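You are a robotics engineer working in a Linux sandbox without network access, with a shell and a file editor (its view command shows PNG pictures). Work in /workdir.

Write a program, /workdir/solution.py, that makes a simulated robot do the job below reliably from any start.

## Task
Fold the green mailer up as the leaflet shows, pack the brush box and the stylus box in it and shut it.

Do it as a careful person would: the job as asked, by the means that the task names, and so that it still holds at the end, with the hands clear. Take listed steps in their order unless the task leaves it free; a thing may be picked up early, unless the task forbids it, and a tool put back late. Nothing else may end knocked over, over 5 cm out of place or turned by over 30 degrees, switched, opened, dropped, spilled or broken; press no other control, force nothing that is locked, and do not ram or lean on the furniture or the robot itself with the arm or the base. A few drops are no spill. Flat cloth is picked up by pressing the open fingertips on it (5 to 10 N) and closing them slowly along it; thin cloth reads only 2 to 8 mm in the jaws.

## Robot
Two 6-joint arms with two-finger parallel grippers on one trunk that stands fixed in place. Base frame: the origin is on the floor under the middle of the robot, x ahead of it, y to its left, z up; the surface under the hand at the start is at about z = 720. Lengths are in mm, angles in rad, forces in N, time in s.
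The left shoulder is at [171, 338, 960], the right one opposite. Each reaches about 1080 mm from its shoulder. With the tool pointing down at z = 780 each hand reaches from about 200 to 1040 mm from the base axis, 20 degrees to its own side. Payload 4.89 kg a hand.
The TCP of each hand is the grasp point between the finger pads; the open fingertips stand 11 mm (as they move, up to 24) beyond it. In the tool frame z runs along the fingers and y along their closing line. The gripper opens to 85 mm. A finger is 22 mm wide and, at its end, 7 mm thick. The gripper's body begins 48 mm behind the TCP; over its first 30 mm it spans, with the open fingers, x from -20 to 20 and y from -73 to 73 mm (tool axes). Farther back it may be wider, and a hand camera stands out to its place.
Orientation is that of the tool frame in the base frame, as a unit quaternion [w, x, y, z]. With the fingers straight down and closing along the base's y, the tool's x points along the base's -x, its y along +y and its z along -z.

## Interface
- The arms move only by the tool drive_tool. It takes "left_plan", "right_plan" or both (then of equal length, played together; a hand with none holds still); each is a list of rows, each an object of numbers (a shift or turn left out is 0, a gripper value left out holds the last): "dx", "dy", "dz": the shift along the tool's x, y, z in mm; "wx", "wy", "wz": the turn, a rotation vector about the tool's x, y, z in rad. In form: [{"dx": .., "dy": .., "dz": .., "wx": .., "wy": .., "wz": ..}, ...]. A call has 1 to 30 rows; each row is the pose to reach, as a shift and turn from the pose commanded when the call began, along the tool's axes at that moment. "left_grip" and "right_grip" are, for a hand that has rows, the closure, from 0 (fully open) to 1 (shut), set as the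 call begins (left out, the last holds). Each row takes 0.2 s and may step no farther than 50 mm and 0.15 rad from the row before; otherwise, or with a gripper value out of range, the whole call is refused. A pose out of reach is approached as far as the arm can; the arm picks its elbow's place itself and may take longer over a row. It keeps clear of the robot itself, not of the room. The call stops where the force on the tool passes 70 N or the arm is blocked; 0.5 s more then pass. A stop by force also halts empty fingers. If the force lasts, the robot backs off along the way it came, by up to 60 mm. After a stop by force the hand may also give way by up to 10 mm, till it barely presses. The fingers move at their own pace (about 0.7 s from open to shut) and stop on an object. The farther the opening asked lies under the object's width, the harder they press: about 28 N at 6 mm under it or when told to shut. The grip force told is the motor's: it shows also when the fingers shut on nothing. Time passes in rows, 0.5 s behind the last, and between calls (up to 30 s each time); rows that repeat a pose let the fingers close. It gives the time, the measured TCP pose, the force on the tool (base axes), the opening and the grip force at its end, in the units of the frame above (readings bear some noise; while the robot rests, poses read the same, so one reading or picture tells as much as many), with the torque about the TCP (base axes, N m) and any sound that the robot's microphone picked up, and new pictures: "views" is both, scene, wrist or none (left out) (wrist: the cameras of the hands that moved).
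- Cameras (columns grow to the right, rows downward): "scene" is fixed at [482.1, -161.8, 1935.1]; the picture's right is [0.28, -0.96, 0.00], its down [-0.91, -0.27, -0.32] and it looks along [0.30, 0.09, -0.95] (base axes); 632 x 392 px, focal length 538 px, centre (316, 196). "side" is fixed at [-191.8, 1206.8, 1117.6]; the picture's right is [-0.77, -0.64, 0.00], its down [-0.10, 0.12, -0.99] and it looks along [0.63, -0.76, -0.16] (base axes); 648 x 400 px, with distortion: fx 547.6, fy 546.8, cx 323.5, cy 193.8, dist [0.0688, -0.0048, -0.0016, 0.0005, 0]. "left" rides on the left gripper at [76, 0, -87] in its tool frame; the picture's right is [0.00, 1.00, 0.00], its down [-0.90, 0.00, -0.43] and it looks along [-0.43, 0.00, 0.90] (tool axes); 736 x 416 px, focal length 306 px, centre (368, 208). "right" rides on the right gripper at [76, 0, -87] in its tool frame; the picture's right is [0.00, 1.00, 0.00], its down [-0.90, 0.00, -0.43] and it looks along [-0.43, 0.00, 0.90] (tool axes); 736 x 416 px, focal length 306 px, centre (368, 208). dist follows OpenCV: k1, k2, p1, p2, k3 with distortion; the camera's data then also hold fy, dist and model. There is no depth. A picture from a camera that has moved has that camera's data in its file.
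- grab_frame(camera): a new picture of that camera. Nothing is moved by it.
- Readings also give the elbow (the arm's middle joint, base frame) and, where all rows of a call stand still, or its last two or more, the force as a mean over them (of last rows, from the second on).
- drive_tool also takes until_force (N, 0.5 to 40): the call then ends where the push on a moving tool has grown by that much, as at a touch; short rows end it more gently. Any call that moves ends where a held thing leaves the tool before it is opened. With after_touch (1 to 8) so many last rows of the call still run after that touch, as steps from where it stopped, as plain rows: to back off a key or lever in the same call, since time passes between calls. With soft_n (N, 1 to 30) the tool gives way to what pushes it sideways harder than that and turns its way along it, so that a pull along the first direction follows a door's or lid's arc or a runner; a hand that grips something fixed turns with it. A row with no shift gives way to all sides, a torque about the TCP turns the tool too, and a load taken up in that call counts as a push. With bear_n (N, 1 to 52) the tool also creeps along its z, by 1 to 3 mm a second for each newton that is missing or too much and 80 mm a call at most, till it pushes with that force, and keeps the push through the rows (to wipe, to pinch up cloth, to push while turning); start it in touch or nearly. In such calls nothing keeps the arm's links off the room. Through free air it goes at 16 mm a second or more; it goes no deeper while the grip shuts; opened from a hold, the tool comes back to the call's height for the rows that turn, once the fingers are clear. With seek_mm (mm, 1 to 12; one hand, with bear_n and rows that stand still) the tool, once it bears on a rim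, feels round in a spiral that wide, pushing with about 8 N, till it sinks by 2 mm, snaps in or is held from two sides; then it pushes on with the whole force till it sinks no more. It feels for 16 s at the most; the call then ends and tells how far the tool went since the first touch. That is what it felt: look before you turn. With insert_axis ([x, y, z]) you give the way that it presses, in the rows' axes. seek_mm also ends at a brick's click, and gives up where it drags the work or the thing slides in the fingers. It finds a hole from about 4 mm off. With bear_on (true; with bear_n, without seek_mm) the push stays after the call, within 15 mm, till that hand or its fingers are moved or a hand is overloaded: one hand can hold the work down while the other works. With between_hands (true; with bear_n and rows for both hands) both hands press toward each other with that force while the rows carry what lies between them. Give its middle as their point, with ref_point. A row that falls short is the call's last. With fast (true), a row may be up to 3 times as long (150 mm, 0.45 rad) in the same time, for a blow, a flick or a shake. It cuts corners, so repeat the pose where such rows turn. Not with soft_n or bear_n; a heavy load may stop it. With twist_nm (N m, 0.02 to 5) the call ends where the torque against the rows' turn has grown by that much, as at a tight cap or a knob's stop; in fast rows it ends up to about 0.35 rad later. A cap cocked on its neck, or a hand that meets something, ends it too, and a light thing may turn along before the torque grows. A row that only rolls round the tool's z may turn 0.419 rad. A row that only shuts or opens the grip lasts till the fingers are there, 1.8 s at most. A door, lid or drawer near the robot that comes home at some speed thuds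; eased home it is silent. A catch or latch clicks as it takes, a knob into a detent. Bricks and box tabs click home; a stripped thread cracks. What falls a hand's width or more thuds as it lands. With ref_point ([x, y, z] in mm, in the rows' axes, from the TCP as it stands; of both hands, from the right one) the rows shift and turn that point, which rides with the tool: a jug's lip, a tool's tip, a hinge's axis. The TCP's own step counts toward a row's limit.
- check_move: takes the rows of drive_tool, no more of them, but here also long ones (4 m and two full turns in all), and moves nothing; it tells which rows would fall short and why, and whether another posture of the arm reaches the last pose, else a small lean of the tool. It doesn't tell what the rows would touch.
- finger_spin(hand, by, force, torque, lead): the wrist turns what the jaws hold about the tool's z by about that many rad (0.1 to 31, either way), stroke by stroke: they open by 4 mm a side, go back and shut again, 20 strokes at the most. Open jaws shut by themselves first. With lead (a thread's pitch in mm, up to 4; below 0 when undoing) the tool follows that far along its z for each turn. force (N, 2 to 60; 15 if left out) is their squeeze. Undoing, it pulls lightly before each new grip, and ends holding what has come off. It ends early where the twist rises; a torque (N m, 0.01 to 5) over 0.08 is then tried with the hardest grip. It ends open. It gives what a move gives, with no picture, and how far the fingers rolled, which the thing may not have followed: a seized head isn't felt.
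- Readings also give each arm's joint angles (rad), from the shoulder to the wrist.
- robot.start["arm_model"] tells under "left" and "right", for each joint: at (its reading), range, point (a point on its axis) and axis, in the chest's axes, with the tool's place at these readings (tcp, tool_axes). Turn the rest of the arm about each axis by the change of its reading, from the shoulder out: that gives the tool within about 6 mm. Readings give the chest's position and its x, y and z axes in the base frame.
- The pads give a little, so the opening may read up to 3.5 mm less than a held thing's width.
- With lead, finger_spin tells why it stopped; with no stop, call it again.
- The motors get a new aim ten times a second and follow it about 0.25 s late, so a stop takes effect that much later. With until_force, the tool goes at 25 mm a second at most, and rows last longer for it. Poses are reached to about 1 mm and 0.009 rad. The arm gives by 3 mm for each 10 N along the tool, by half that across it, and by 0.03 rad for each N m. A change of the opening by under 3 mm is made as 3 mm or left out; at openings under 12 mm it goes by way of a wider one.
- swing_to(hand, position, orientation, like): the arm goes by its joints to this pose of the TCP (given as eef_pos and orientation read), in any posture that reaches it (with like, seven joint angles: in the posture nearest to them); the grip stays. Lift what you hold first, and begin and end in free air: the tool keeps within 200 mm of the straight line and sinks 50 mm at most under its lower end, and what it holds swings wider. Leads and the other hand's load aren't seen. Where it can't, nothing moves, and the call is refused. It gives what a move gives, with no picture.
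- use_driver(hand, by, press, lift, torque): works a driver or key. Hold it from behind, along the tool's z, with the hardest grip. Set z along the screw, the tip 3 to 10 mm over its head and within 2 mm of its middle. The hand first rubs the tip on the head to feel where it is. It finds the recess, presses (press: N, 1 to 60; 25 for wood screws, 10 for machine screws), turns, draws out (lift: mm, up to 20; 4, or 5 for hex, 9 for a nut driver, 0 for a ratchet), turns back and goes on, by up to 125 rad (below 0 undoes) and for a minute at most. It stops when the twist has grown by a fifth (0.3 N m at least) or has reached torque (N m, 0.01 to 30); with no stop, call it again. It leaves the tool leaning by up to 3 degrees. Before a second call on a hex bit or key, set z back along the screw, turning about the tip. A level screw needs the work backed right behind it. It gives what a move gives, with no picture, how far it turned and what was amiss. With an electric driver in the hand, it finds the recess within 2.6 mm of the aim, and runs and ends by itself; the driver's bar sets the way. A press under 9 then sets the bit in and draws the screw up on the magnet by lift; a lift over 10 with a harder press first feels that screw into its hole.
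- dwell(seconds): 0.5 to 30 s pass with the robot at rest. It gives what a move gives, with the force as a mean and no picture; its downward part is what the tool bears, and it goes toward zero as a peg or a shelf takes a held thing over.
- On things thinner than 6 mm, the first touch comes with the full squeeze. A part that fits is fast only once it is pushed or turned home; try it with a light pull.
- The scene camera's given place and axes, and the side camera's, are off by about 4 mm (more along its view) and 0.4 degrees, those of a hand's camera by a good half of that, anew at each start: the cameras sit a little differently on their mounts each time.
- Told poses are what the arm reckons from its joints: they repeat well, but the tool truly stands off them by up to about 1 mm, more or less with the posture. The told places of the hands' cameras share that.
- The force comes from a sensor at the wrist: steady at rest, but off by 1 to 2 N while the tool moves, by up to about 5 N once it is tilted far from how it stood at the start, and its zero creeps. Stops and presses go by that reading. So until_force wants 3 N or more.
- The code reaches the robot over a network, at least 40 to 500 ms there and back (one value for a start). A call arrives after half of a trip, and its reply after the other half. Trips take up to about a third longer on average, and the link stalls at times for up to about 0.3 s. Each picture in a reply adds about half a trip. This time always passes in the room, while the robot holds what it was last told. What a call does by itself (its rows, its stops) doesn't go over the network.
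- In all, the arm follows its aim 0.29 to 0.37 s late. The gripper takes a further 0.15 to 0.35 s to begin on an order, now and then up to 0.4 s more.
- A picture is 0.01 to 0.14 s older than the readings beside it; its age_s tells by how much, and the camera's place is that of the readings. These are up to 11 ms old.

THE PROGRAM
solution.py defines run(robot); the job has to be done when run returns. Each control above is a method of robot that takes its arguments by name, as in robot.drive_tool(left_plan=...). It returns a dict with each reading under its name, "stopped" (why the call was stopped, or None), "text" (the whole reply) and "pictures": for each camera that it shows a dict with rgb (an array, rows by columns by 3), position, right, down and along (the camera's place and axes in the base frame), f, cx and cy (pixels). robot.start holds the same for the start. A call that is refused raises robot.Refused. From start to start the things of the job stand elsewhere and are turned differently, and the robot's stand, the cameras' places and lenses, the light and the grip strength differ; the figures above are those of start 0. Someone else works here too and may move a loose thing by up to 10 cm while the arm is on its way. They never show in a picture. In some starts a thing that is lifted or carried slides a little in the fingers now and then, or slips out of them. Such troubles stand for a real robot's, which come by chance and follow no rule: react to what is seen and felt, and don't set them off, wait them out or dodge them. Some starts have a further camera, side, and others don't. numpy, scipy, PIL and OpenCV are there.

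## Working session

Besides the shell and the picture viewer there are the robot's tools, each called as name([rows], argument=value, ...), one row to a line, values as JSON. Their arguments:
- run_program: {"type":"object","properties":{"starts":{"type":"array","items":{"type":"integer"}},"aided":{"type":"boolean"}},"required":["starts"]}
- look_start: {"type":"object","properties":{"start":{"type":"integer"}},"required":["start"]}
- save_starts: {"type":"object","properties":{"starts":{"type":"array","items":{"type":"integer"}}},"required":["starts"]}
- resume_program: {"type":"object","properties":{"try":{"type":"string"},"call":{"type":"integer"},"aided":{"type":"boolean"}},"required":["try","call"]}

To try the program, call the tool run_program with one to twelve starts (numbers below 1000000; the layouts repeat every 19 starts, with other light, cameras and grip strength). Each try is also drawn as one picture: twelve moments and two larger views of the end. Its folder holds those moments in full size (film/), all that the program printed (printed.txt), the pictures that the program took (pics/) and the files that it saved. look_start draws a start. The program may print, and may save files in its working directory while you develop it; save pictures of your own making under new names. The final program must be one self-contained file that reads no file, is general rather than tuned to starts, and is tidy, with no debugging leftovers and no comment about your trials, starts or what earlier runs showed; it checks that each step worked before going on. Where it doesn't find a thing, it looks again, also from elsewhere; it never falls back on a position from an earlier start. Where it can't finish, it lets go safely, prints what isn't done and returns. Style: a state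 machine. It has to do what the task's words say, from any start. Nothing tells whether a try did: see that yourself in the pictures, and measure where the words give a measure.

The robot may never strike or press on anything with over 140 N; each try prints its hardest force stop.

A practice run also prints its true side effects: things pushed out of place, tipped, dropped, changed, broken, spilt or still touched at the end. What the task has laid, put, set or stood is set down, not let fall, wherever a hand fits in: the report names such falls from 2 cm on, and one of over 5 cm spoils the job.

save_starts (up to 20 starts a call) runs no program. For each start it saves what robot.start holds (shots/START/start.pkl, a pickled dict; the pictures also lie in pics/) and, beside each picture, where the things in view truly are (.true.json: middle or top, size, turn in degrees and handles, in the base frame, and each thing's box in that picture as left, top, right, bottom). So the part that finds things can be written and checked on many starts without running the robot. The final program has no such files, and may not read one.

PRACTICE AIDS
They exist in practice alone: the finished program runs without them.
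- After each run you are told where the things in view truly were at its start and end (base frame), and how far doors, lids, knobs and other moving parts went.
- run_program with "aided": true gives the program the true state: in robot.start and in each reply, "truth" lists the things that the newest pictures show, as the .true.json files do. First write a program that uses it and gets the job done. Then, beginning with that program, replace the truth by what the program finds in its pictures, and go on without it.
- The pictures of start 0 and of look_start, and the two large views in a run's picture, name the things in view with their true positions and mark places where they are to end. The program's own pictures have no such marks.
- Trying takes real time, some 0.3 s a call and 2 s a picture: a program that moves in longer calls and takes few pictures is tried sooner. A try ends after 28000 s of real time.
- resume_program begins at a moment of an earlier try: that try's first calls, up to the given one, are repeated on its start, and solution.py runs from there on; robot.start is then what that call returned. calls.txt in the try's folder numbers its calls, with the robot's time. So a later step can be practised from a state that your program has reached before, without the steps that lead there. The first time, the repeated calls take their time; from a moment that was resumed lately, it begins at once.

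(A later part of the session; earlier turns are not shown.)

```bash
cd /workdir/dev && cat hand.py paths.py
```

```text
# ---------------------------------------------------------------- hand poses

OUTWARD = {"left": 90.0, "right": -90.0}
SOFTNESS = 0.37


def heading(degrees):
    return np.array([math.cos(math.radians(degrees)), math.sin(math.radians(degrees)), 0.0])


def bearing(v):
    return math.degrees(math.atan2(v[1], v[0]))


def wrap(degrees, middle=0.0):
    return (degrees - middle + 180) % 360 - 180 + middle


def stance(camera, lean=0.0, toward=0.0):
    """Fingers down with the camera on that bearing, then the hand leaned over toward a bearing."""
    return turn(heading(toward + 90), lean)[:3, :3] @ axes_of(-UP, heading(camera))


def tip_at(point, axes, gap=0.0, spot=(0.0, 0.0)):
    """The tool pose that has a spot (tool x, y) of the fingertips' end plane at a point."""
    return pose(np.asarray(point, float) - axes @ (*spot, tip_length(gap)), axes)


def tip_of(t, gap=0.0):
    return apply(t, (0, 0, tip_length(gap)))


def sag(axes, gap=0.0):
    """How far the fingertips' lowest corner lies under their middle."""
    return 11 * abs(axes[2, 0]) + (gap / 2 + 6.5) * abs(axes[2, 1])


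def standing(x, y, height, axes, gap=0.0):
    """Fingers over a place, their lowest corner at that height."""
    return tip_at((x, y, height + sag(axes, gap)), axes, gap)


def touching(point, normal, axes):
    """Shut fingertips against a face, in front of a point of it."""
    pads, backs = gripper_parts(0)[:2]
    corners = np.vstack([p[p[:, 2] > tip_length(0) - 8] * (1, s, 1) for p in (pads, backs) for s in (-1, 1)]) - (0, 0, tip_length(0))
    return tip_at(point - normal * (corners @ axes.T @ normal).min(), axes)


def closure(gap):
    return float(np.clip(1 - gap / 85, 0, 1))


def pressed(t, newtons):
    """The command that bears straight down with that force, from a pose that just touches."""
    return raised(t, -SOFTNESS * newtons)


def raised(t, height):
    return shift(z=height) @ t


def passage(hand, a, b):
    """Poses from a to b that roll the wrist the way round that its joint allows."""
    def split(t):
        tilt = np.cross(-UP, t[:3, 2])
        tilt *= math.acos(np.clip(-t[2, 2], -1, 1)) / max(np.linalg.norm(tilt), 1e-9)
        camera = bearing(Rotation.from_rotvec(-tilt).apply(t[:3, 0]))
        return np.r_[tip_of(t), tilt, wrap(camera, OUTWARD[hand] * 1.65)]

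    ends = split(a), split(b)
    way = []
    for s in np.linspace(0, 1, 2 + int(abs(ends[1][6] - ends[0][6]) // 45))[1:]:
        v = ends[0] + s * (ends[1] - ends[0])
        way.append(tip_at(v[:3], Rotation.from_rotvec(v[3:6]).as_matrix() @ stance(v[6])))
    return way


# ---------------------------------------------------------------- fingertip paths, in the mailer's frame

BACK_X, FRONT_X = -20.0, 50.0
WING_EDGE = (-92.0, 197.8)
LEADING = (-11, 0)


def on_panel(name, angles, x, y, z=0.0):
    """Where a point of the flat blank is at these fold angles; z is 0 on the outside and CARD on the inside."""
    return apply(panel_poses(angles)[name], (x, y, z))


def sweep(first, last, step=8.0):
    return np.linspace(first, last, 2 + int(abs(last - first) // step))


def ramp(share, sideways=30.0):
    """The left hand's stance behind the lid: leaning away from it, and sideways toward its own shoulder."""
    return turn((1, 0, 0), -45 * share)[:3, :3] @ stance(90, sideways * share, 180)


def at_edge(panel, angles, point, outward, depth=0.0, lean=None):
    """Shut fingers with their tips' corner on a panel's cut edge, pressed that deep into it; upright unless leaned."""
    t = panel_poses(angles)[panel]
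    lean = sum(angles.values()) if lean is None else lean
    return t @ tip_at((*point, 0.3) - depth * heading(outward), stance(outward, lean, outward), spot=LEADING)


def lid_edge(angle, depth):
    return at_edge("left wing", dict(lid=angle), WING_EDGE, 109, depth)


def front_edge(angle, depth):
    return at_edge("front", dict(front=angle), (FRONT_X, -LID_Y), -90, depth)


def side_edge(side):
    s = SIDES[side]
    return lambda angle, depth: at_edge(side + " inner", side_angles(side, angle, 0, 0), (s * END_X, -20), 90 - 90 * s, depth)


def lid_push(angle, y=LID_Y + 7, bend=16.0):
    """The fingertips under the lid, near its left edge."""
    return tip_at(on_panel("lid", dict(back=angle, lid=bend), -67, y), ramp(1, 45), spot=LEADING)


def lid_scoop(rest):
    """Shut fingers come in under the raised far edge of the left wing, reach under the lid and slide down to its root."""
    first, last = pose(axes=stance(109, 28, 109)), pose(axes=ramp(1, 45))
    way = []
    for angle, share, under in ((0, 0, 0), (3, 0.25, 1), (6, 0.55, 4), (9, 0.85, 9), (11, 1, 15), (12, 1, 23)):
        edge = on_panel("lid", dict(back=angle, lid=rest + 0.65 * angle), *WING_EDGE)
        if not way:
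            start = (edge[2] - 12) / math.cos(math.radians(28))
        way.append(tip_at(edge, blend(first, last, share)[:3, :3], spot=LEADING) @ shift(z=start + under))
    return [shift(*(16 * heading(109))) @ way[0]] + way + [lid_push(a, y, rest + b) for a, y, b in ((17, 165, 9), (25, 145, 11), (36, 128, 9), (50, 117, 4))]


def wall_push(name, angle):
    """The fingertips on the outside of the front or back wall, standing at that angle."""
    share = np.clip((170 - angle) / 48, 0, 1)
    if name == "back":
        return tip_at(on_panel(name, {name: angle}, BACK_X, WALL_Y + 47), ramp(share), spot=LEADING)
    return tip_at(on_panel(name, {name: angle}, FRONT_X, -WALL_Y - 47), stance(-90, 5 + 30 * share, -90), spot=LEADING)


def look_pose(hand):
    """High on the hand's own side, with the whole mailer in the camera's view."""
    outward = -90 + 64 * SIDES[hand]
    return tip_at(150 * heading(outward) + 290 * UP, stance(outward, 13, outward))


def rest_pose(hand):
    """Out of the other arm's way."""
    return shift(x=130 * SIDES[hand]) @ look_pose(hand)


def peek_pose(hand):
    """The camera over the open mailer."""
    return tip_at((-25 * SIDES[hand], -12, 200), stance(90 - 90 * SIDES[hand]))


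def slanted(s, outward, backward):
    """The camera toward the front, the hand leaning out to its side and then toward the back."""
    return turn((1, 0, 0), -backward)[:3, :3] @ stance(-90, outward, 90 - 90 * s)


def ear_push(side, wall, angles, angle):
    """The fingertips low on the outside of an ear that stands at that angle."""
    s, w, name = SIDES[side], (1 if wall == "back" else -1), "%s %s ear" % (side, wall)
    panel = panel_poses({**angles, name: angle})[name]
    if wall == "back":
        axes, height = slanted(s, np.interp(angle, (40, 90, 158), (45, 38, 16)), np.interp(angle, (0, 50, 90, 158), (2, -10, -26, -32))), 15
    else:
        axes, height = slanted(s, 15, np.interp(angle, (60, 130), (-10, 0))), 26
    t = touching(apply(panel, (s * (EAR_X + np.interp(angle, (30, 80), (41, 34))), w * (WALL_Y + height), 0)), -panel[:3, 2], axes)
    return raised(t, max(0.0, 6 - tip_of(t)[2] + sag(axes)))


def side_angles(side, outer, top, inner):
    return {side + " outer": outer, side + " top": top, side + " inner": inner}


ROLL_Y = -10.0
ROLL = ((47, 0, 45, 76), (70, 0, 45, 76), (90, 5, 45, 76), (90, 25, 45, 85), (90, 48, 43, 85), (90, 75, 33, 70),
        (90, 95, 22, 59), (90, 120, 10, 48), (90, 143, 2, 35), (90, 162, 0, 23), (90, 174, 0, 14), (90, 180, 0, 9.5))


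def roll_over(side, outer, bend, lean, gap):
    """The inner finger on a side flap's inner wall, turned over by that bend; the outer finger backs the outer wall."""
    s, top = SIDES[side], min(bend, 90)
    panel = panel_poses(side_angles(side, outer, top, bend - top))[side + " inner"]
    axes = slanted(s, lean, -5)
    corners = np.array([(0, -np.sign(s * axes[0, 1]) * (gap / 2 + y), z) for y, z in ((0, 0), (6.5, 0), (12.5, -7.5))]) @ axes.T
    nearest = corners[np.argmax(corners @ panel[:3, 2] + (1e-3, 0, 0))]
    return tip_at(apply(panel, (s * (INNER_X + 42), ROLL_Y, 0)) - nearest, axes, gap)


def wall_top(side):
    """Shut fingers upright on the top of a side wall."""
    return tip_at((SIDES[side] * 84, -8, 63), slanted(SIDES[side], 0, -12))


def lid_prop(back, lid):
    """The fingertips on the inside of the lid, to lean it back."""
    panel = panel_poses(dict(back=back, lid=lid))["lid"]
    axes = slanted(1, 18, np.interp(back + lid, (35, 105), (0, -42)))
    return touching(apply(panel, (45, LID_Y + 78, CARD)), panel[:3, 2], axes)


def wing_grip(side, back, lid, wing):
    """The fingers on both faces of a wing, pointing along the lid toward its root."""
    s = SIDES[side]
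    panel = panel_poses({"back": back, "lid": lid, side + " wing": wing})[side + " wing"]
    return panel @ tip_at((s * (WING_X + 28), LID_Y + 64, MID), axes_of((0, -1, 0), (s, 0, 0)))


def tuck_end(back, lid, tuck, depth=0.0):
    """The side of the shut fingers on the tuck's end edge, pressed that deep toward the lid's hinge."""
    axes = slanted(1, 15, np.interp(back + lid + tuck, (132, 172, 212, 242), (34, 30, 15, -5)))
    edge = on_panel("tuck", dict(back=back, lid=lid, tuck=tuck), 0, END_Y)
    return tip_at(edge - depth * axes[:, 0], axes, spot=LEADING) @ shift(z=14)


STRADDLE = 28.0


def straddle(back, lid, tuck):
    """The front finger on the outside of the tuck, the other over the lid, the hand leaning to the front."""
    point = on_panel("tuck", dict(back=back, lid=lid, tuck=tuck), 0, TUCK_Y + 27)
    return tip_at(point, stance(0, back + lid - 118 + 0.15 * (122 - tuck), -90), STRADDLE, (0, STRADDLE / 2))


def lid_press(back, lid, lean):
    """The rear one of the straddling fingers on the lid."""
    point = on_panel("lid", dict(back=back, lid=lid), 0, TUCK_Y - 27)
    return tip_at(point, stance(0, lean, -90), STRADDLE, (0, -STRADDLE / 2))


def overhead(t):
    return raised(t, max(0.0, 245 - tip_of(t)[2]))


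def behind(name):
    """Where the fingers come down clear of a wall that leans outward."""
    return shift(y=105) @ wall_push(name, 55) if name == "back" else shift(y=-30) @ wall_push(name, 21)


def aside(side, t):
    """Out beside the ears and wings, where the fingers can rise freely."""
    return tip_at((SIDES[side] * 178, tip_of(t)[1], 40), slanted(SIDES[side], 15, -12))


Hold = namedtuple("Hold", "hand pose way gap newtons pinch")


def build_holds():
    """Ways to keep the mailer in place: the touching pose, the poses that lead to it, the opening and the downward force."""
    def pressing(hand, t, newtons, gap=0.0):
        return Hold(hand, t, [raised(t, 25)], gap, newtons, False)

    floor = standing(5, 24, CARD, slanted(-1, 35, -3))
    behind_wall = tip_at((0, WALL_Y + MID - 3, 53), stance(90, 40, 90), 70, LEADING)
    holds = {
        "floor from the front": pressing("right", standing(-25, -24, CARD, stance(0, 48, -90)), 30),
        "floor from the left": Hold("left", floor, [floor @ shift(z=-90), floor @ shift(z=-20)], 0, 42, False),
        "right flap": pressing("right", tip_at((172, 0, CARD), stance(0, 15, 0), 72, (11, 0)), 35, 72),
        "back wall": Hold("left", behind_wall, [shift(0, 28, 20) @ behind_wall, shift(y=11) @ behind_wall], 70, 0, False),
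    }
    for hand, s in SIDES.items():
        wall = tip_at((33 * s, -WALL_Y, 32), stance(90 - 90 * s, 25, 90 - 90 * s))
        holds["front wall, " + hand] = Hold(hand, wall, [wall @ shift(z=-50)], 30, 8, True)
    return holds


HOLDS = build_holds()
```

```bash
cd /workdir/dev && cat job.py blank.py
```

```text
# ---------------------------------------------------------------- moving about the mailer and looking at it

TABLE = 720.0
WORK_YAW = -55.0


class Bench(Rig):
    """What is known of the things on the table, and the moves that every step is made of."""

    def __init__(self, robot):
        super().__init__(robot)
        self.arms = {h: Arm(robot.start["arm_model"][h], np.array(robot.start["chest position"])) for h in HANDS}
        self.box = dict(x=0.0, y=0.0, z=TABLE, yaw=0.0)
        self.items = {}
        self.level = {}
        self.settled = set()
        self.facts = set()
        self.held = None
        self.carried = None

    def floor(self, hand=None):
        """The mailer's frame, at the height at which this hand feels the table."""
        return floor_pose(dict(self.box, z=self.level.get(hand, self.box["z"])))

    def local(self, hand):
        return np.linalg.inv(self.floor(hand)) @ self.aim[hand]

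    def angle(self, panel):
        return self.box.get(panel, 0.0)

    def within_reach(self, hand, build, toward=None):
        """build(lean, toward), with the least lean (toward the shoulder, unless told) that brings the pose within reach."""
        arm = self.arms[hand]
        toward = bearing(arm.points[0] - build(0, 0)[:3, 3]) if toward is None else toward
        for lean in range(0, 50, 4):
            if arm.reaches(t := build(lean, toward)):
                return t
        raise Trouble("a place is out of the %s hand's reach" % hand)

    def travel(self, left=None, right=None, **options):
        """Moves through free air by the given poses."""
        ways = {}
        for hand, goals in zip(HANDS, (left, right)):
            if goals is not None:
                goals = [self.aim[hand], *np.reshape(goals, (-1, 4, 4))]
                ways[hand] = [passage(hand, a, b) for a, b in zip(goals, goals[1:])]
        for legs in zip(*ways.values()):
            count = max(map(len, legs))
            for leg in legs:
                leg += leg[-1:] * (count - len(leg))
        return self.move(**{h: sum(legs, []) for h, legs in ways.items()}, step=45, swing=0.14, **options)

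    def framed(self, ways):
        return {k: self.floor(k) @ np.array(v) if k in HANDS else v for k, v in ways.items()}

    def go(self, **ways):
        """travel(), with poses in the mailer's frame."""
        return self.travel(**self.framed(ways))

    def work(self, **ways):
        """move(), with poses in the mailer's frame."""
        return self.move(**self.framed(ways))

    def enter(self, **ways):
        """Comes down from above on the first of each hand's poses, and goes on by the others."""
        return self.go(**{k: [overhead(v[0]), *v] if k in HANDS else v for k, v in ways.items()})

    def leave(self, **ways):
        """Goes by each hand's poses, then straight up and to where it sees the mailer."""
        self.go(**{h: [*v, overhead((v or [self.local(h)])[-1]), look_pose(h)] for h, v in ways.items()}, rest=2, views="wrist")
        self.sync(*(h for h in ways if np.linalg.norm((self.measured(h) - self.aim[h])[:3, 3]) > 1.8))

    def stand_back(self, hand):
        if tip_of(self.local(hand))[0] * SIDES[hand] < 240:
            self.go(**{hand: [overhead(self.local(hand)), rest_pose(hand)]})

    def press(self, hand, t, newtons):
        """Sets the fingertips down at a touching pose and bears on it with that force."""
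        self.work(**{hand: raised(t, 6)}, rest=2)
        idle = self.force(hand)[2]
        self.work(**{hand: [t, pressed(t, newtons)]}, step=5, rest=2)
        for _ in range(4):
            missing = newtons - (self.force(hand)[2] - idle)
            if abs(missing) < 0.25 * newtons:
                return
            self.move(**{hand: pressed(self.aim[hand], min(missing, 12.0))}, step=5, rest=2)
        raise Trouble("the %s hand finds nothing firm to bear on" % hand)

    def hold(self, name):
        """Has one hand keep the mailer in place in the way named, unless it does so already."""
        if self.held == name:
            return
        self.release()
        hand, t, way, gap, newtons, pinch = HOLDS[name]
        self.enter(**{hand: way + [t] * pinch, hand + "_grip": closure(gap)}, rest=1)
        self.held = name
        if pinch:
            self.work(**{hand: t, hand + "_grip": 1}, rest=6)
            if not 0.6 < self.gap(hand) < 7:
                raise Trouble("the front wall is not between the fingers")
            self.work(**{hand: pressed(t, newtons)}, rest=1)
        elif newtons:
            self.press(hand, t, newtons)
        else:
            self.work(**{hand: t}, step=5)

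    def release(self):
        """Takes the holding hand away, and looks where the mailer has come to rest."""
        if self.held:
            hand, t, way, gap, _, pinch = HOLDS[self.held]
            if pinch:
                self.work(**{hand: t, hand + "_grip": closure(gap)}, rest=4)
            self.held = None
            self.leave(**{hand: way[::-1]})
            self.look()

    def views(self, *cameras):
        """The newest pictures of these cameras, with the grippers blanked out."""
        found = []
        for camera in cameras:
            picture = (self.last.get("pictures") or {}).get(camera) or self.robot.grab_frame(camera=camera)["pictures"][camera]
            view = corrected(dict(picture, camera=camera), self.box)
            hidden = np.zeros(view["rgb"].shape[:2], np.uint8)
            for hand in HANDS:
                for part in gripper_parts(self.gap(hand))[:11 if hand == camera else None]:
                    corners = apply(self.measured(hand), part)
                    if ((corners - view["position"]) @ view["along"]).min() > 5:
                        cv2.fillConvexPoly(hidden, cv2.convexHull(project(view, corners).astype(np.int32)), 1)
            hidden = cv2.dilate(hidden, np.ones((7, 7), np.uint8)) > 0
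            green, evidence = greenness(view["rgb"])
            found.append(dict(picture, camera=camera, hidden=hidden, green=np.where(hidden, np.nan, green), evidence=evidence * ~hidden))
        return found

    def measure(self, views, state, doubts, slack=3.0):
        """The state that fits the views best, from a guess at it, and the share of its edges that are seen."""
        state = scan(views, state, doubts)
        free = dict(x=slack, y=slack, yaw=slack / 2, **{n: 4.0 for n in PANELS if n in state and n not in self.settled})
        state, tally = fit(views, state, free, (15, 10, 7, 5, 3, 2, 2)[slack < 10:])
        return state, agreement(tally)

    def look(self, doubts=(), rivals=(), slack=3.0):
        """Measures the mailer with the free hands' cameras.

        doubts gives the whole range for panels that may stand anywhere; rivals are other guesses at the angles."""
        views = self.views(*(h for h in HANDS if not self.held or h != HOLDS[self.held].hand))
        guesses = [self.box] + [{**self.box, **rival} for rival in rivals]
        found = [self.measure(views, guess, dict(doubts), slack) for guess in guesses]
        if max(share for _, share in found) < 0.35:
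            yaws = self.box["yaw"] + np.arange(-60, 61, 4)
            wider = views + self.views("scene")
            found += [self.measure(views, search_mailer(wider, guess, yaws)[1], dict(doubts), 10.0) for guess in guesses]
        state, share = max(found, key=lambda f: likeness(views, f[0]))
        if share < 0.22:
            raise Trouble("the mailer does not show where it should")
        self.box = state


# ---------------------------------------------------------------- the flat blank

CAGE_CORNER, CAGE_RANGE = (144.0, 59.3), 70.0


class Placing(Bench):
    """Finds the things, and slides the blank to where both hands can work on it."""

    def survey(self, attempt):
        """Lifts both hands to a place from which they see the table; each attempt has its own."""
        x, y = ((560, 300), (700, 220), (480, 420))[attempt % 3]
        goals = {h: tip_at((x, -y * s, TABLE + 300), stance(180 - 25 * s)) for h, s in SIDES.items()}
        self.travel(**{h: [raised(self.aim[h], max(0.0, TABLE + 260 - tip_of(self.aim[h])[2])), goals[h]] for h in HANDS}, rest=2, views="both")

    def find_mailer(self, attempt):
        if attempt:
            self.survey(attempt - 1)
        views = self.views("scene", *(HANDS if attempt else ()))
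        match, rough = search_mailer(views, self.box, np.arange(-180, 180, 4))
        if match > 0.6 and on_table((rough["x"], rough["y"])):
            self.box = self.measure(views, rough, {}, 10.0)[0]
            self.turning_place = np.array([max(715.0, self.box["x"] - 50), -20.0])
            self.work_place = np.array([np.clip(self.box["x"] - 170, 680.0, 705.0), -20.0])
            self.facts.add("found")

    def find_items(self, attempt, items=(BRUSH, STYLUS)):
        if attempt:
            self.survey(attempt - 1)
        for camera in ("scene", *HANDS):
            missing = [item for item in items if item not in self.items]
            for view in self.views(*[camera] * bool(missing)):
                self.items.update({i: place for i in missing if (place := self.spot(view, i)) is not None})

    def spot(self, view, item, base=0.0):
        return find_item(corrected(view, self.box), item, self.box["z"] + base)

    def in_place(self):
        off = np.linalg.norm(self.work_place - (self.box["x"], self.box["y"]))
        return len(self.level) == 2 and off < 12 and abs(wrap(WORK_YAW - self.box["yaw"])) < 4

    def route(self, swing):
        """The blank's frames while it is turned by that much, and then drawn to the working place if the turn is complete."""
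        yaw, place = self.box["yaw"], np.array([self.box["x"], self.box["y"]])
        middle = self.turning_place if abs(swing) > 15 else place
        frames = [shift(*(place + s * (middle - place))) @ turn(UP, yaw) for s in np.linspace(0, 1, 5)]
        frames += [shift(*middle) @ turn(UP, yaw + s * swing) for s in np.linspace(0, 1, 2 + int(abs(swing) // 6))[1:]]
        if abs(wrap(WORK_YAW - yaw - swing)) < 0.1:
            frames += [shift(*(middle + s * (self.work_place - middle))) @ turn(UP, WORK_YAW) for s in np.linspace(0, 1, 5)[1:]]
        return frames

    def in_the_way(self, item, place):
        """Whether an item there would be swept along by the blank, or lie where the fingers have to work."""
        spine = [(*(place[:2] + s * (item.size[0] - item.size[1]) / 2 * heading(place[2])[:2]), 0) for s in (-1, 0, 1)]
        gaps = [gap_to_blank(apply(np.linalg.inv(f), spine)) - item.size[1] / 2 for f in self.route(wrap(WORK_YAW - self.box["yaw"]))]
        return min(gaps) < 0 or gaps[-1] < 40

    def cage_pose(self, hand, frame, corner, play, height):
        """Shut fingers in a corner between a side flap and an ear."""
        x, y, _ = apply(frame, (*(np.add(CAGE_CORNER, play) * corner), 0))
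        camera, z = bearing(corner[0] * frame[:3, 0]), self.level.get(hand, TABLE) + height
        return self.within_reach(hand, lambda lean, toward: standing(x, y, z, stance(camera, lean, toward)))

    def cage_plan(self):
        """The opposite corners to push the blank by, and how far they let it turn."""
        rest, options = wrap(WORK_YAW - self.box["yaw"]), []
        for corner in ((1, 1), (1, -1), (-1, 1), (-1, -1)):
            off = wrap(self.box["yaw"] + bearing(np.multiply(CAGE_CORNER, corner)) - 90)
            if abs(off) <= CAGE_RANGE:
                swing = float(np.clip(rest, -CAGE_RANGE - off, CAGE_RANGE - off))
                options.append((abs(swing) - 0.01 * (swing == rest) * max(abs(off), abs(off + swing)), corner, swing))
        _, corner, swing = max(options)
        return {"left": corner, "right": (-corner[0], -corner[1])}, swing

    def feel_table(self, hand):
        if not self.move(**{hand: raised(self.aim[hand], -16)}, step=1.5, until_force=3):
            raise Trouble("the table was not felt")
        t = self.measured(hand)
        return tip_of(t)[2] - sag(t)

    def place_blank(self, attempt):
        """Cages the blank between the fingers of both hands, by two opposite corners, and slides it."""
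        corners, _ = self.cage_plan()
        for height in (110, 45):
            before = self.floor()
            self.travel(**{h: [raised(self.aim[h], max(0.0, TABLE + height - tip_of(self.aim[h])[2])),
                               self.cage_pose(h, before, corners[h], 8, height)] for h in HANDS},
                        left_grip=1, right_grip=1, rest=1, views="wrist")
            self.look(slack=10.0)
            if np.linalg.norm((self.floor() - before)[:3, 3]) > 30 or self.cage_plan()[0] != corners:
                return
        frame, swing = self.floor(), self.cage_plan()[1]
        self.move(**{h: self.cage_pose(h, frame, corners[h], 8, 8) for h in HANDS})
        if len(self.level) < 2:
            levels = {h: self.feel_table(h) for h in HANDS}
            if abs(levels["left"] - levels["right"]) > 2.2:
                raise Trouble("a finger came down on the card")
            self.level = levels
        frames = self.route(swing)
        self.move(**{h: [self.cage_pose(h, frame, corners[h], *p) for p in ((8, 0), (8, -1.8), (1.5, -1.8))] for h in HANDS}, step=5)
        self.move(**{h: [self.cage_pose(h, f, corners[h], 1.5, -1.8) for f in frames] for h in HANDS}, step=14, rest=1)
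        self.box.update(x=frames[-1][0, 3], y=frames[-1][1, 3], yaw=bearing(frames[-1][:3, 0]))
        self.move(**{h: [self.cage_pose(h, frames[-1], corners[h], *p) for p in ((4, 3), (8, 110))] for h in HANDS}, rest=1, views="wrist")
        self.look(slack=10.0)

    def calibrate(self, attempt):
        """Sees the blank from several sides, which tells how each hand's camera sits on its mount."""
        views = []
        for stands in (((-60, 150, 100), (60, -110, -80)), ((-140, 20, 180), (140, 20, 0)), ((-100, -70, 250), (110, 130, 40))):
            self.go(**{h: tip_at((x, y, 120), stance(camera)) for h, (x, y, camera) in zip(HANDS, stands)}, rest=2, views="wrist")
            views += self.views(*HANDS)
        free = dict(x=15.0, y=15.0, yaw=7.0)
        free.update({(h, i): 1.5 if i < 3 else 0.2 for h in HANDS for i in range(6)})
        state, tally = fit(views, dict(self.box, z=float(np.mean(list(self.level.values())))), free, (10, 6, 4, 3, 2, 2, 1.5))
        self.leave(left=[], right=[])
        if agreement(tally) > 0.4:
            self.box = state
            self.facts.add("calibrated")
        self.look()
```

```bash
cd /workdir/dev && cat fold.py
```

```text
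# ---------------------------------------------------------------- folding

class Folding(Placing):
    """A crease keeps only a part of a fold, so each panel is bent far beyond its angle and held there for a while."""

    keep = 0.575

    def overbend(self, attempt):
        return min(90 / self.keep + 6 * attempt, 166.0)

    def bear_on_table(self, hand, t):
        """The height over a pose at which the fingers just bear on the table, and the force read in free air."""
        idle, height = self.force(hand), 0.0
        for _ in range(3):
            height -= 2.8
            self.work(**{hand: raised(t, height)}, step=4, rest=3)
            borne = (self.force(hand) - idle)[2]
            if borne > 3:
                return height + SOFTNESS * (borne - 2.0), idle
        return -1.5, idle

    def lift_edge(self, hand, edge, first, last, seconds, newtons):
        """Butts the fingertips against a panel's cut edge and carries it up by friction, so that it stays raised."""
        first = first if first > 5 else 0.0
        beside = edge(first, -8)
        self.enter(**{hand: [raised(beside, 20), raised(beside, 5)], hand + "_grip": 1}, rest=3)
        height, idle = (-4.0, self.force(hand)) if first else self.bear_on_table(hand, beside)
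        self.work(**{hand: raised(beside, height)}, rest=1)
        depth, holding = SOFTNESS * newtons, self.local(OTHER[hand])
        for _ in range(5):
            brace = shift(*(0.45 * depth * beside[:3, 0] * (1, 1, 0))) @ holding
            self.work(**{hand: raised(edge(first, depth), height), OTHER[hand]: brace}, step=4, rest=3)
            push = (self.force(hand) - idle) @ self.aim[hand][:3, 0]
            if push > 0.85 * newtons:
                break
            depth += min(0.45 * (newtons - push), 3.0)
        else:
            raise Trouble("the edge of the card was not felt")
        way = [raised(edge(a, depth), height) for a in sweep(first, last, 5)[1:]]
        self.work(**{hand: way[0]}, step=2.5)
        self.work(**{hand: way[1:]}, step=5, rest=1)
        self.dwell(seconds)
        self.work(**{hand: edge(last, -8), OTHER[hand]: holding}, step=10)
        self.leave(**{hand: []})

    def bend(self, hand, push, first, last, back_to, seconds=8.0):
        """Pushes a panel over, holds it so that its crease sets, and lets it come back gently."""
        self.work(**{hand: [push(a) for a in sweep(first, last, 12)]}, step=15, rest=1)
        self.dwell(seconds)
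        self.work(**{hand: [push(a) for a in sweep(last, back_to, 15)[1:]]}, step=20)

    def lift_lid(self, attempt):
        self.hold("floor from the front")
        angle = 36 + 4 * attempt
        self.lift_edge("left", lid_edge, self.angle("lid"), angle, 5, 12)
        self.box.update(back=0.0, lid=0.4 * angle)
        self.look({"lid": (0, 40)})

    def lift_back(self, attempt):
        """Reaches under the raised lid and pushes it up by its root, which raises the back wall."""
        self.hold("floor from the front")
        way = lid_scoop(self.angle("lid"))
        self.enter(left=way[:1], left_grip=1)
        self.work(left=way[1:], step=10)
        self.bend("left", lid_push, 62, 105, 50)
        self.box.update(back=105 * self.keep, lid=14.0, tuck=0.0)
        self.leave(left=[shift(-90, 60) @ lid_push(50)])
        self.look({"back": (0, 100), "lid": (0, 90)}, [dict(back=0.0)])

    def lift_front(self, attempt):
        self.hold("floor from the left")
        angle = 62 + 6 * attempt
        self.lift_edge("right", front_edge, self.angle("front"), angle, 3, 21)
        self.box["front"] = 0.45 * angle
        self.look({"front": (0, 60)})

    def fold_wall(self, wall, angle, seconds=8.0):
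        hand, first = ("left", 55) if wall == "back" else ("right", 21)
        self.enter(**{hand: [behind(wall)], hand + "_grip": 1})
        self.bend(hand, lambda a: wall_push(wall, a), first, angle, 70, seconds)
        self.leave(**{hand: [behind(wall)]})

    def fold_front(self, attempt):
        self.hold("floor from the left")
        self.fold_wall("front", self.overbend(attempt))
        self.box.update({"front": 90.0, "left front ear": -20.0, "right front ear": -20.0})
        self.look({"front": (20, 110), "left front ear+right front ear": (-30, 0)})

    def fold_back(self, attempt):
        self.hold("right flap")
        self.fold_wall("back", self.overbend(attempt))
        self.box.update({"back": 88.0, "lid": 5.0, "left back ear": -6.0, "right back ear": -6.0})
        self.look({"back": (50, 110), "lid": (-20, 40)})

    def hold_front(self, hand):
        self.hold("front wall, " + hand)
        self.box["front"] = 90.0

    def fold_ear(self, side, wall, attempt):
        self.hold_front(OTHER[side])
        name = "%s %s ear" % (side, wall)
        first = min(self.angle(name), 60) - 20

        def push(angle):
            return ear_push(side, wall, self.box, angle)
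        self.enter(**{side: [aside(side, push(first)), push(first)], side + "_grip": 1})
        self.bend(side, push, first, self.overbend(attempt), 65)
        self.box[name] = 90.0
        self.leave(**{side: [aside(side, push(65))]})
        self.look({"back": (60, 100), name: (-20, 120)})

    def straighten_back(self, attempt):
        """Pushing the ears in leans the back wall out again, and then their tips stand too high for the side walls."""
        self.hold_front("right")
        self.fold_wall("back", 96 + 3 * attempt, 1 + 4 * attempt)
        self.box["back"] = 85.0
        self.look({"back": (60, 100)})

    def lift_side(self, side, attempt):
        self.hold_front(OTHER[side])
        self.lift_edge(side, side_edge(side), self.angle(side + " outer"), 86, 5 + 4 * attempt, 8.5)
        self.box.update(side_angles(side, 43.0, 0.0, 0.0))
        self.look({side + " outer": (0, 70)})

    def roll_side(self, side, attempt):
        """Stands the outer wall up and rolls the inner wall over the ears, between the two fingers."""
        self.hold_front(OTHER[side])
        clicks, way = self.clicks, [roll_over(side, *stage) for stage in ROLL]
        self.enter(**{side: [shift(SIDES[side] * 35) @ way[0], way[0]], side + "_grip": closure(ROLL[0][3])})
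        for stage, t, after in zip(ROLL, way, way[1:] + way[-1:]):
            self.work(**{side: [t, t, t, after], side + "_grip": closure(stage[3] if stage[3] > 10 else 3)}, step=12, rest=1)
        self.work(**{side: way[-1], side + "_grip": closure(32)}, rest=4)
        self.box.update(side_angles(side, 90.0, 90.0, 90.0))
        self.leave(**{side: [raised(way[-1], 60)]})
        self.see_side(side, clicks)

    def see_side(self, side, clicks):
        if self.clicks > clicks:
            self.settle_side(side)
        self.look(rivals=[] if side in self.facts else [side_angles(side, *a) for a in ((45, 40, 40), (50, 10, 70), (60, 50, 50))])

    def rolled(self, side):
        return self.angle(side + " outer") > 78 and self.angle(side + " top") + self.angle(side + " inner") > 160

    def settle_side(self, side):
        folds = {**side_angles(side, 90.0, 90.0, 90.0), side + " front ear": 90.0, side + " back ear": 90.0}
        self.box.update(folds)
        self.settled.update(folds)
        self.facts.add(side)

    def seat_side(self, side, attempt):
        """Presses on the wall's top till the tab clicks into the floor."""
        self.hold_front(OTHER[side])
        clicks, top = self.clicks, shift(SIDES[side] * (0, -2.5, 2.5, 0)[attempt % 4]) @ wall_top(side)
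        self.enter(**{side: [raised(top, 20)], side + "_grip": 1})
        self.press(side, top, min(20 + 10 * attempt, 45))
        self.leave(**{side: [raised(top, 20)]})
        self.see_side(side, clicks)

    def open_lid(self, attempt):
        """Leans the lid back, to make room for the hands."""
        self.hold_front("left")
        back, lid = self.angle("back"), self.angle("lid")
        self.enter(right=[lid_prop(back, lid + 15) @ shift(z=-40), lid_prop(back, lid + 15)], right_grip=1)
        self.bend("right", lambda a: lid_prop(back, -a), -lid - 15, 62 + 8 * attempt, 10, 6)
        self.box["lid"] = -28.0
        self.leave(right=[lid_prop(back, -10) @ shift(z=-40)])
        self.look({"lid": (-60, 20)})

    def fold_wings(self, attempt):
        """Folds both wings in, and lowers the lid by them till the side walls keep them."""
        self.release()
        back, lid = self.angle("back"), self.angle("lid")
        upright, lowered, eased = 92 - back, 148 + 3 * attempt - back, 133 + 3 * attempt - back
        wings = {h: self.angle(h + " wing") for h in HANDS}

        def both(*stages, away=0.0, newtons=0.0):
            return {h: [pressed(wing_grip(h, back, a, wings[h] + share * (92 - wings[h])) @ shift(z=-away), newtons)
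                        for a, share in stages] for h in HANDS}

        def grips(gap):
            return {h + "_grip": closure(gap) for h in HANDS}
        self.enter(**{h: both((lid, 0), away=45)[h] + both((lid, 0))[h] for h in HANDS}, **grips(34), rest=1)
        self.work(**both((lid, 0)), **grips(0), rest=6)
        if not all(0.6 < self.gap(h) < 7 for h in HANDS):
            raise Trouble("a wing is not between the fingers")
        self.work(**both(*((a, 0) for a in sweep(lid, upright, 4)), newtons=7), step=10, rest=1)
        self.work(**both(*((upright, s) for s in np.linspace(0, 1, 17)), newtons=7), rest=1)
        self.work(**both(*((a, 1) for a in sweep(upright, lowered, 4)), newtons=3), rest=1)
        self.dwell(8)
        self.work(**both(*((a, 1) for a in sweep(lowered, eased, 4))))
        ends = {h: wing_grip(h, back, eased, 87) for h in HANDS}
        self.work(**ends, rest=2)
        self.work(**ends, **grips(44), rest=5)
        self.box.update({"lid": eased - 1, "left wing": 87.0, "right wing": 87.0})
        self.leave(**{h: [t @ shift(z=-110)] for h, t in ends.items()})
        self.see_lid()

    def see_lid(self):
        self.look({"lid": (0, 95), "tuck": (0, 120), "left wing": (0, 90), "right wing": (0, 90)})

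    def wings_in(self):
        return self.angle("lid") > 30 and all(self.angle(h + " wing") > 75 for h in HANDS)

    def fold_tuck(self, attempt):
        """Butts the tuck's end edge toward the lid's hinge and sweeps it round its crease."""
        self.hold("back wall")
        back, lid, tuck = map(self.angle, ("back", "lid", "tuck"))
        self.enter(right=[raised(tuck_end(back, lid, tuck, -18), 20), tuck_end(back, lid, tuck, -12)], right_grip=1, rest=2)
        idle, depth = self.force("right"), 0.0
        for depth in (0.0, 2.5, 5.0, 7.5) if tuck < 15 else ():
            self.work(right=tuck_end(back, lid, tuck, depth), step=5, rest=2)
            if (self.force("right") - idle) @ self.aim["right"][:3, 0] > 10:
                break
        lids = lambda a: np.interp(a, (tuck, tuck + 25), (lid, 136 - back))
        self.work(right=[tuck_end(back, lids(a), a, np.interp(a, (0, 30, 80), (depth + 1, depth + 2, 1))) for a in sweep(tuck, 112, 6)], step=6, rest=1)
        self.dwell(5)
        self.work(right=[tuck_end(back, 136 - back, a) for a in sweep(112, 60, 12)] + [tuck_end(back, 136 - back, 60, -15)], step=10)
        self.box.update(lid=130 - back, tuck=66.0)
        self.leave(right=[raised(tuck_end(back, 136 - back, 60, -25), 50)])
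        self.see_lid()

    def shut_lid(self, attempt):
        """Leads the tuck in behind the front wall and presses the lid down level."""
        self.hold("back wall")
        back, lid, tuck = map(self.angle, ("back", "lid", "tuck"))
        entered = 159 - back
        if lid < 72 or tuck < 88:
            way = [straddle(back, lid, a) for a in sweep(tuck - 15, 122)]
            self.enter(right=[raised(way[0], 15)], right_grip=closure(STRADDLE))
            self.work(right=way + [straddle(back, a, 122) for a in sweep(lid, entered, 4)], step=8)
            self.work(right=[lid_press(back, entered + 1, lean) for lean in sweep(40, -18)], step=8)
        else:
            entered = lid - 8
            self.enter(right=[lid_press(back, entered, back + entered - 180)], right_grip=closure(STRADDLE))
        way = [lid_press(back, a, back + a - 180) for a in sweep(entered + 2, 182.5 + attempt - back, 3)]
        self.work(right=way, step=4, until_force=25, rest=1)
        self.dwell(5)
        self.box.update(lid=180 - back, tuck=90.0)
        self.leave(right=[])
        self.release()
        self.look({"lid": (30, 95)}, [dict(lid=60.0, tuck=70.0)])

    def is_shut(self):
        return self.angle("back") + self.angle("lid") > 176 and self.angle("tuck") > 80
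```

```bash
cd /workdir/dev && cat pack.py machine.py
```

```text
# ---------------------------------------------------------------- packing

PARKING = {BRUSH: ((670, -400), (650, -480), (770, -450)), STYLUS: ((635, 330), (635, 410), (720, 360))}
GRIP_DEPTH = 13.0


def item_pose(item, y, lean, height):
    """The tool pose that has an item in the mailer, its lowest edge at that height over the floor."""
    axes = stance(0 if item.across else -90, lean, -90)
    middle = (0, y, CARD + height + (item.size[2] * abs(axes[2, 2]) + item.size[1] * abs(axes[1, 2])) / 2)
    return tip_at(middle + axes[:, 2] * (GRIP_DEPTH - item.size[2] / 2), axes, item.size[item.across])


class Job(Folding):
    """All the steps."""

    def grasp_pose(self, item):
        """The fingers on two sides of an item, with the camera toward the robot."""
        hand, (x, y, yaw), width = item.hand, self.items[item], item.size[item.across]
        shoulder = bearing(self.arms[hand].points[0] - (x, y, 0))
        camera = wrap(2 * (yaw + 90 * (1 - item.across) - shoulder)) / 2 + shoulder
        height = self.level.get(hand, TABLE) + item.size[2] - GRIP_DEPTH

        def build(lean, toward):
            axes = stance(camera, lean, toward)
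            return standing(x, y, height - min(sag(axes, width), 3.0), axes, width)
        return self.within_reach(hand, build, camera if abs(wrap(camera - shoulder)) < 55 else None)

    def holds_item(self, item):
        return self.last[item.hand + "_grip_force"] > 6 and self.gap(item.hand) > item.size[item.across] - 6

    def find_again(self, item):
        self.items.pop(item, None)
        for attempt in range(4):
            self.find_items(attempt, [item])
            if item in self.items:
                return
        raise Trouble("the %s is nowhere to be seen" % item.name)

    def approach(self, item):
        """Brings the open fingers close over an item, looking at it on the way; tells whether it has stayed where it was."""
        hand = item.hand
        for distance in (105, 38):
            near = self.grasp_pose(item) @ shift(z=-distance)
            way = [near]
            if np.linalg.norm((near - self.aim[hand])[:2, 3]) > 120:
                high = near @ shift(z=-145)
                way = [raised(self.aim[hand], max(0.0, TABLE + 245 - tip_of(self.aim[hand])[2])), *[high] * bool(self.arms[hand].reaches(high)), near]
            self.travel(**{hand: way, hand + "_grip": closure(item.size[item.across] + 20)}, rest=2, views="wrist")
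            place = self.spot(self.views(hand)[0], item)
            if place is None:
                self.move(**{hand: self.aim[hand] @ shift(z=distance - 200)})
                self.find_again(item)
                return False
            off, self.items[item] = place - self.items[item], place
            if np.linalg.norm(off[:2]) > 0.3 * distance or abs(wrap(2 * off[2])) > 25:
                return False
        return True

    def take(self, item):
        """Picks an item up from the table; gives the pose in which it was gripped."""
        hand = item.hand
        if item not in self.items:
            self.find_again(item)
        if not any(self.approach(item) for _ in range(4)):
            raise Trouble("the %s does not stay in sight" % item.name)
        t = self.grasp_pose(item)
        self.move(**{hand: t @ shift(z=-30)})
        if self.move(**{hand: t}, step=5, until_force=7):
            raise Trouble("a finger met something beside the " + item.name)
        self.move(**{hand: t, hand + "_grip": closure(item.size[item.across] - 4)}, rest=5)
        self.carried = item
        self.carry(item, [t @ shift(z=-15), t @ shift(z=-40)], step=12)
        return t

    def carry(self, item, way, step=30.0):
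        """Moves an item through free air, and makes sure that it is still in the fingers."""
        way = [self.aim[item.hand], *way]
        stopped = self.move(**{item.hand: [t for a, b in zip(way, way[1:]) for t in passage(item.hand, a, b)]}, step=step, rest=1)
        if stopped or not self.holds_item(item):
            self.carried = None
            self.items.pop(item, None)
            raise Trouble("the %s is not in the fingers" % item.name)

    def set_down(self, item, t, margin=8.0):
        """Lowers an item to a pose, or till it touches, and opens the fingers."""
        hand = item.hand
        self.move(**{hand: t}, step=5, until_force=7, rest=1)
        self.move(**{hand: self.aim[hand], hand + "_grip": closure(item.size[item.across] + margin)}, rest=5)
        self.carried = None
        self.items.pop(item, None)

    def park(self, item):
        """Moves an item to a free place near the robot."""
        spots = [s for s in PARKING[item] if "calibrated" in self.facts or not self.in_the_way(item, np.array([*s, self.items[item][2]]))]
        t = self.take(item)
        place = np.array([*(spots or PARKING[item])[0], self.items[item][2]])
        t = shift(*(place - self.items[item])[:2]) @ t
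        self.carry(item, [raised(t, 35)])
        self.set_down(item, raised(t, -1), 16.0)
        self.move(**{item.hand: t @ shift(z=-105)}, rest=2, views="wrist")
        if (seen := self.spot(self.views(item.hand)[0], item)) is None:
            raise Trouble("the %s does not lie where it was put" % item.name)
        self.items[item] = seen

    def obstacles(self):
        return [item for item, place in self.items.items() if self.in_the_way(item, place)]

    def clear_the_way(self, attempt):
        self.park(self.obstacles()[0])

    def peek(self, item):
        """Looks into the mailer, and notes whether an item is in it; gives its place there if it lies flat and free."""
        hand = item.hand
        self.go(**{hand: peek_pose(hand)}, rest=2, views="wrist")
        view = self.views(hand)[0]
        if share_inside(corrected(view, self.box), item, self.floor()) > 0.3:
            self.facts.add(item)
        place = self.spot(view, item, CARD)
        return None if place is None else (*apply(np.linalg.inv(self.floor()), (*place[:2], 0))[:2], place[2] - self.box["yaw"])

    def pack(self, item, attempt):
        self.release()
        hand, s = item.hand, SIDES[item.hand]
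        if attempt:
            self.stand_back(OTHER[hand])
            self.peek(item)
            self.leave(**{hand: []})
            if item in self.facts:
                return
        self.find_again(item)
        if self.grasp_pose(item)[2, 2] > -0.99:
            self.park(item)
        self.take(item)
        self.go(**{OTHER[hand]: look_pose(OTHER[hand])}, rest=2, views="wrist")
        self.box = self.measure(self.views(OTHER[hand]), self.box, {}, 10.0)[0]
        self.stand_back(OTHER[hand])
        t = item_pose(item, 12, 10, 6) if item is BRUSH else item_pose(item, -20, 0, 1)
        over = t @ shift(z=-78)
        round_lid = shift(225 * s, np.clip(tip_of(self.local(hand))[1], 0, 160)) @ over
        self.carry(item, self.floor(hand) @ np.array([shift(z=-40) @ round_lid, shift(170 * s, 0, -15) @ over, shift(150 * s) @ over, over]))
        self.carry(item, [self.floor(hand) @ t @ shift(z=-20)], step=12)
        self.set_down(item, self.floor(hand) @ t, 6.0)
        self.work(**{hand: [t @ shift(z=-25), t @ shift(z=-110)]}, step=20)
        self.peek(item)
        self.leave(**{hand: []})
        self.look()

    def make_room(self, attempt):
        """Pushes the brush box toward the back wall, till the stylus box fits in front of it."""
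        self.stand_back("left")
        place = self.peek(BRUSH)
        if place and place[1] - 18 - 52 * abs(math.sin(math.radians(place[2]))) > 4 and abs(place[0]) < 19:
            self.facts.add("room")
        else:
            x, y = place[:2] if place else (0.0, 12.0)
            start, end = max(y - 38, -29.0), -3.0 + 3 * attempt
            way = [standing(x, start, 45, stance(0, -5, -90)), standing(x, start, CARD + 5, stance(0, -5, -90)), standing(x, end, CARD + 5, stance(0, 6, -90))]
            self.go(right=[raised(way[0], 80)], right_grip=1)
            self.work(right=way[0])
            self.work(right=way[1:], step=5, until_force=10, rest=1)
            self.work(right=[shift(y=-4) @ self.local("right"), shift(0, -8, 110) @ self.local("right")], step=20)
        self.leave(right=[])
        self.look()

    def recover(self):
        """Lets go of everything, draws both hands clear and finds the mailer again."""
        self.sync(*HANDS)
        if self.carried:
            hand = self.carried.hand
            self.set_down(self.carried, raised(self.aim[hand], TABLE - tip_of(self.aim[hand])[2]))
        self.held = None
        pinching = {h + "_grip": closure(self.gap(h) + 25) for h in HANDS if self.gap(h) > 0.6 and self.last[h + "_grip_force"] > 6}
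        self.move(**self.aim, **pinching, rest=4)
        self.move(**{h: t @ shift(z=-np.clip(TABLE + 245 - tip_of(t)[2], 0, 70)) for h, t in self.aim.items()}, step=15)
        if "found" in self.facts:
            self.leave(left=[], right=[])
            self.look({n: (-30, 120) for n in PANELS if n in self.box and n not in self.settled}, slack=10.0)


# ---------------------------------------------------------------- the state machine

State = namedtuple("State", "name done act tries needs", defaults=(3, None))


def build_states(job):
    """The states in their order. Each acts till its check holds; needs names an earlier state whose check must still hold."""
    def known(fact):
        return lambda: fact in job.facts

    def over(panel, degrees):
        return lambda: job.angle(panel) > degrees

    states = [
        State("find the mailer", known("found"), job.find_mailer, 4),
        State("find the boxes", lambda: len(job.items) == 2, job.find_items, 4),
        State("clear the way", lambda: not job.obstacles(), job.clear_the_way, 6, "find the boxes"),
        State("place the blank", job.in_place, job.place_blank, 9),
        State("calibrate the cameras", known("calibrated"), job.calibrate, 3, "place the blank"),
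        State("lift the lid", over("lid", 8), job.lift_lid, 4),
        State("lift the back wall", over("back", 40), job.lift_back, 3, "lift the lid"),
        State("lift the front wall", over("front", 20), job.lift_front, 4),
        State("fold the front wall", over("front", 76), job.fold_front, 3, "lift the front wall"),
        State("fold the back wall", over("back", 79), job.fold_back),
    ]
    for side in ("right", "left"):
        for wall in ("back", "front"):
            ear = "%s %s ear" % (side, wall)
            states.append(State("fold the " + ear, over(ear, 70), partial(job.fold_ear, side, wall)))
    states.append(State("straighten the back wall", over("back", 80), job.straighten_back))
    for side in HANDS:
        lift, roll = "lift the %s side" % side, "roll the %s side" % side
        states += [State(lift, over(side + " outer", 33), partial(job.lift_side, side), 4),
                   State(roll, partial(job.rolled, side), partial(job.roll_side, side), 3, lift),
                   State("seat the %s side" % side, known(side), partial(job.seat_side, side), 4, roll)]
    return states + [
        State("lean the lid back", lambda: job.angle("back") + job.angle("lid") < 72, job.open_lid),
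        State("pack the brush box", known(BRUSH), partial(job.pack, BRUSH), 5),
        State("make room", known("room"), job.make_room, 4),
        State("pack the stylus box", known(STYLUS), partial(job.pack, STYLUS), 5),
        State("fold the wings", job.wings_in, job.fold_wings, 4),
        State("fold the tuck", over("tuck", 48), job.fold_tuck, 4, "fold the wings"),
        State("shut the lid", job.is_shut, job.shut_lid, 4, "fold the tuck"),
    ]


def recover(job):
    for _ in range(2):
        try:
            return job.recover()
        except (Trouble, job.robot.Refused) as trouble:
            print("while letting go:", trouble)


def run(robot):
    job = Job(robot)
    states = build_states(job)
    names = [state.name for state in states]
    index, attempts = 0, Counter()
    while index < len(states):
        state = states[index]
        if state.done():
            index += 1
        elif state.needs and not states[names.index(state.needs)].done():
            index = names.index(state.needs)
        elif attempts[state.name] == state.tries:
            recover(job)
            print("not done:", "; ".join(names[index:]))
            return
        else:
            attempts[state.name] += 1
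            try:
                state.act(attempts[state.name] - 1)
            except (Trouble, robot.Refused) as trouble:
                print("%s: %s" % (state.name, trouble))
                recover(job)
    print("the mailer is folded, packed and shut")
```

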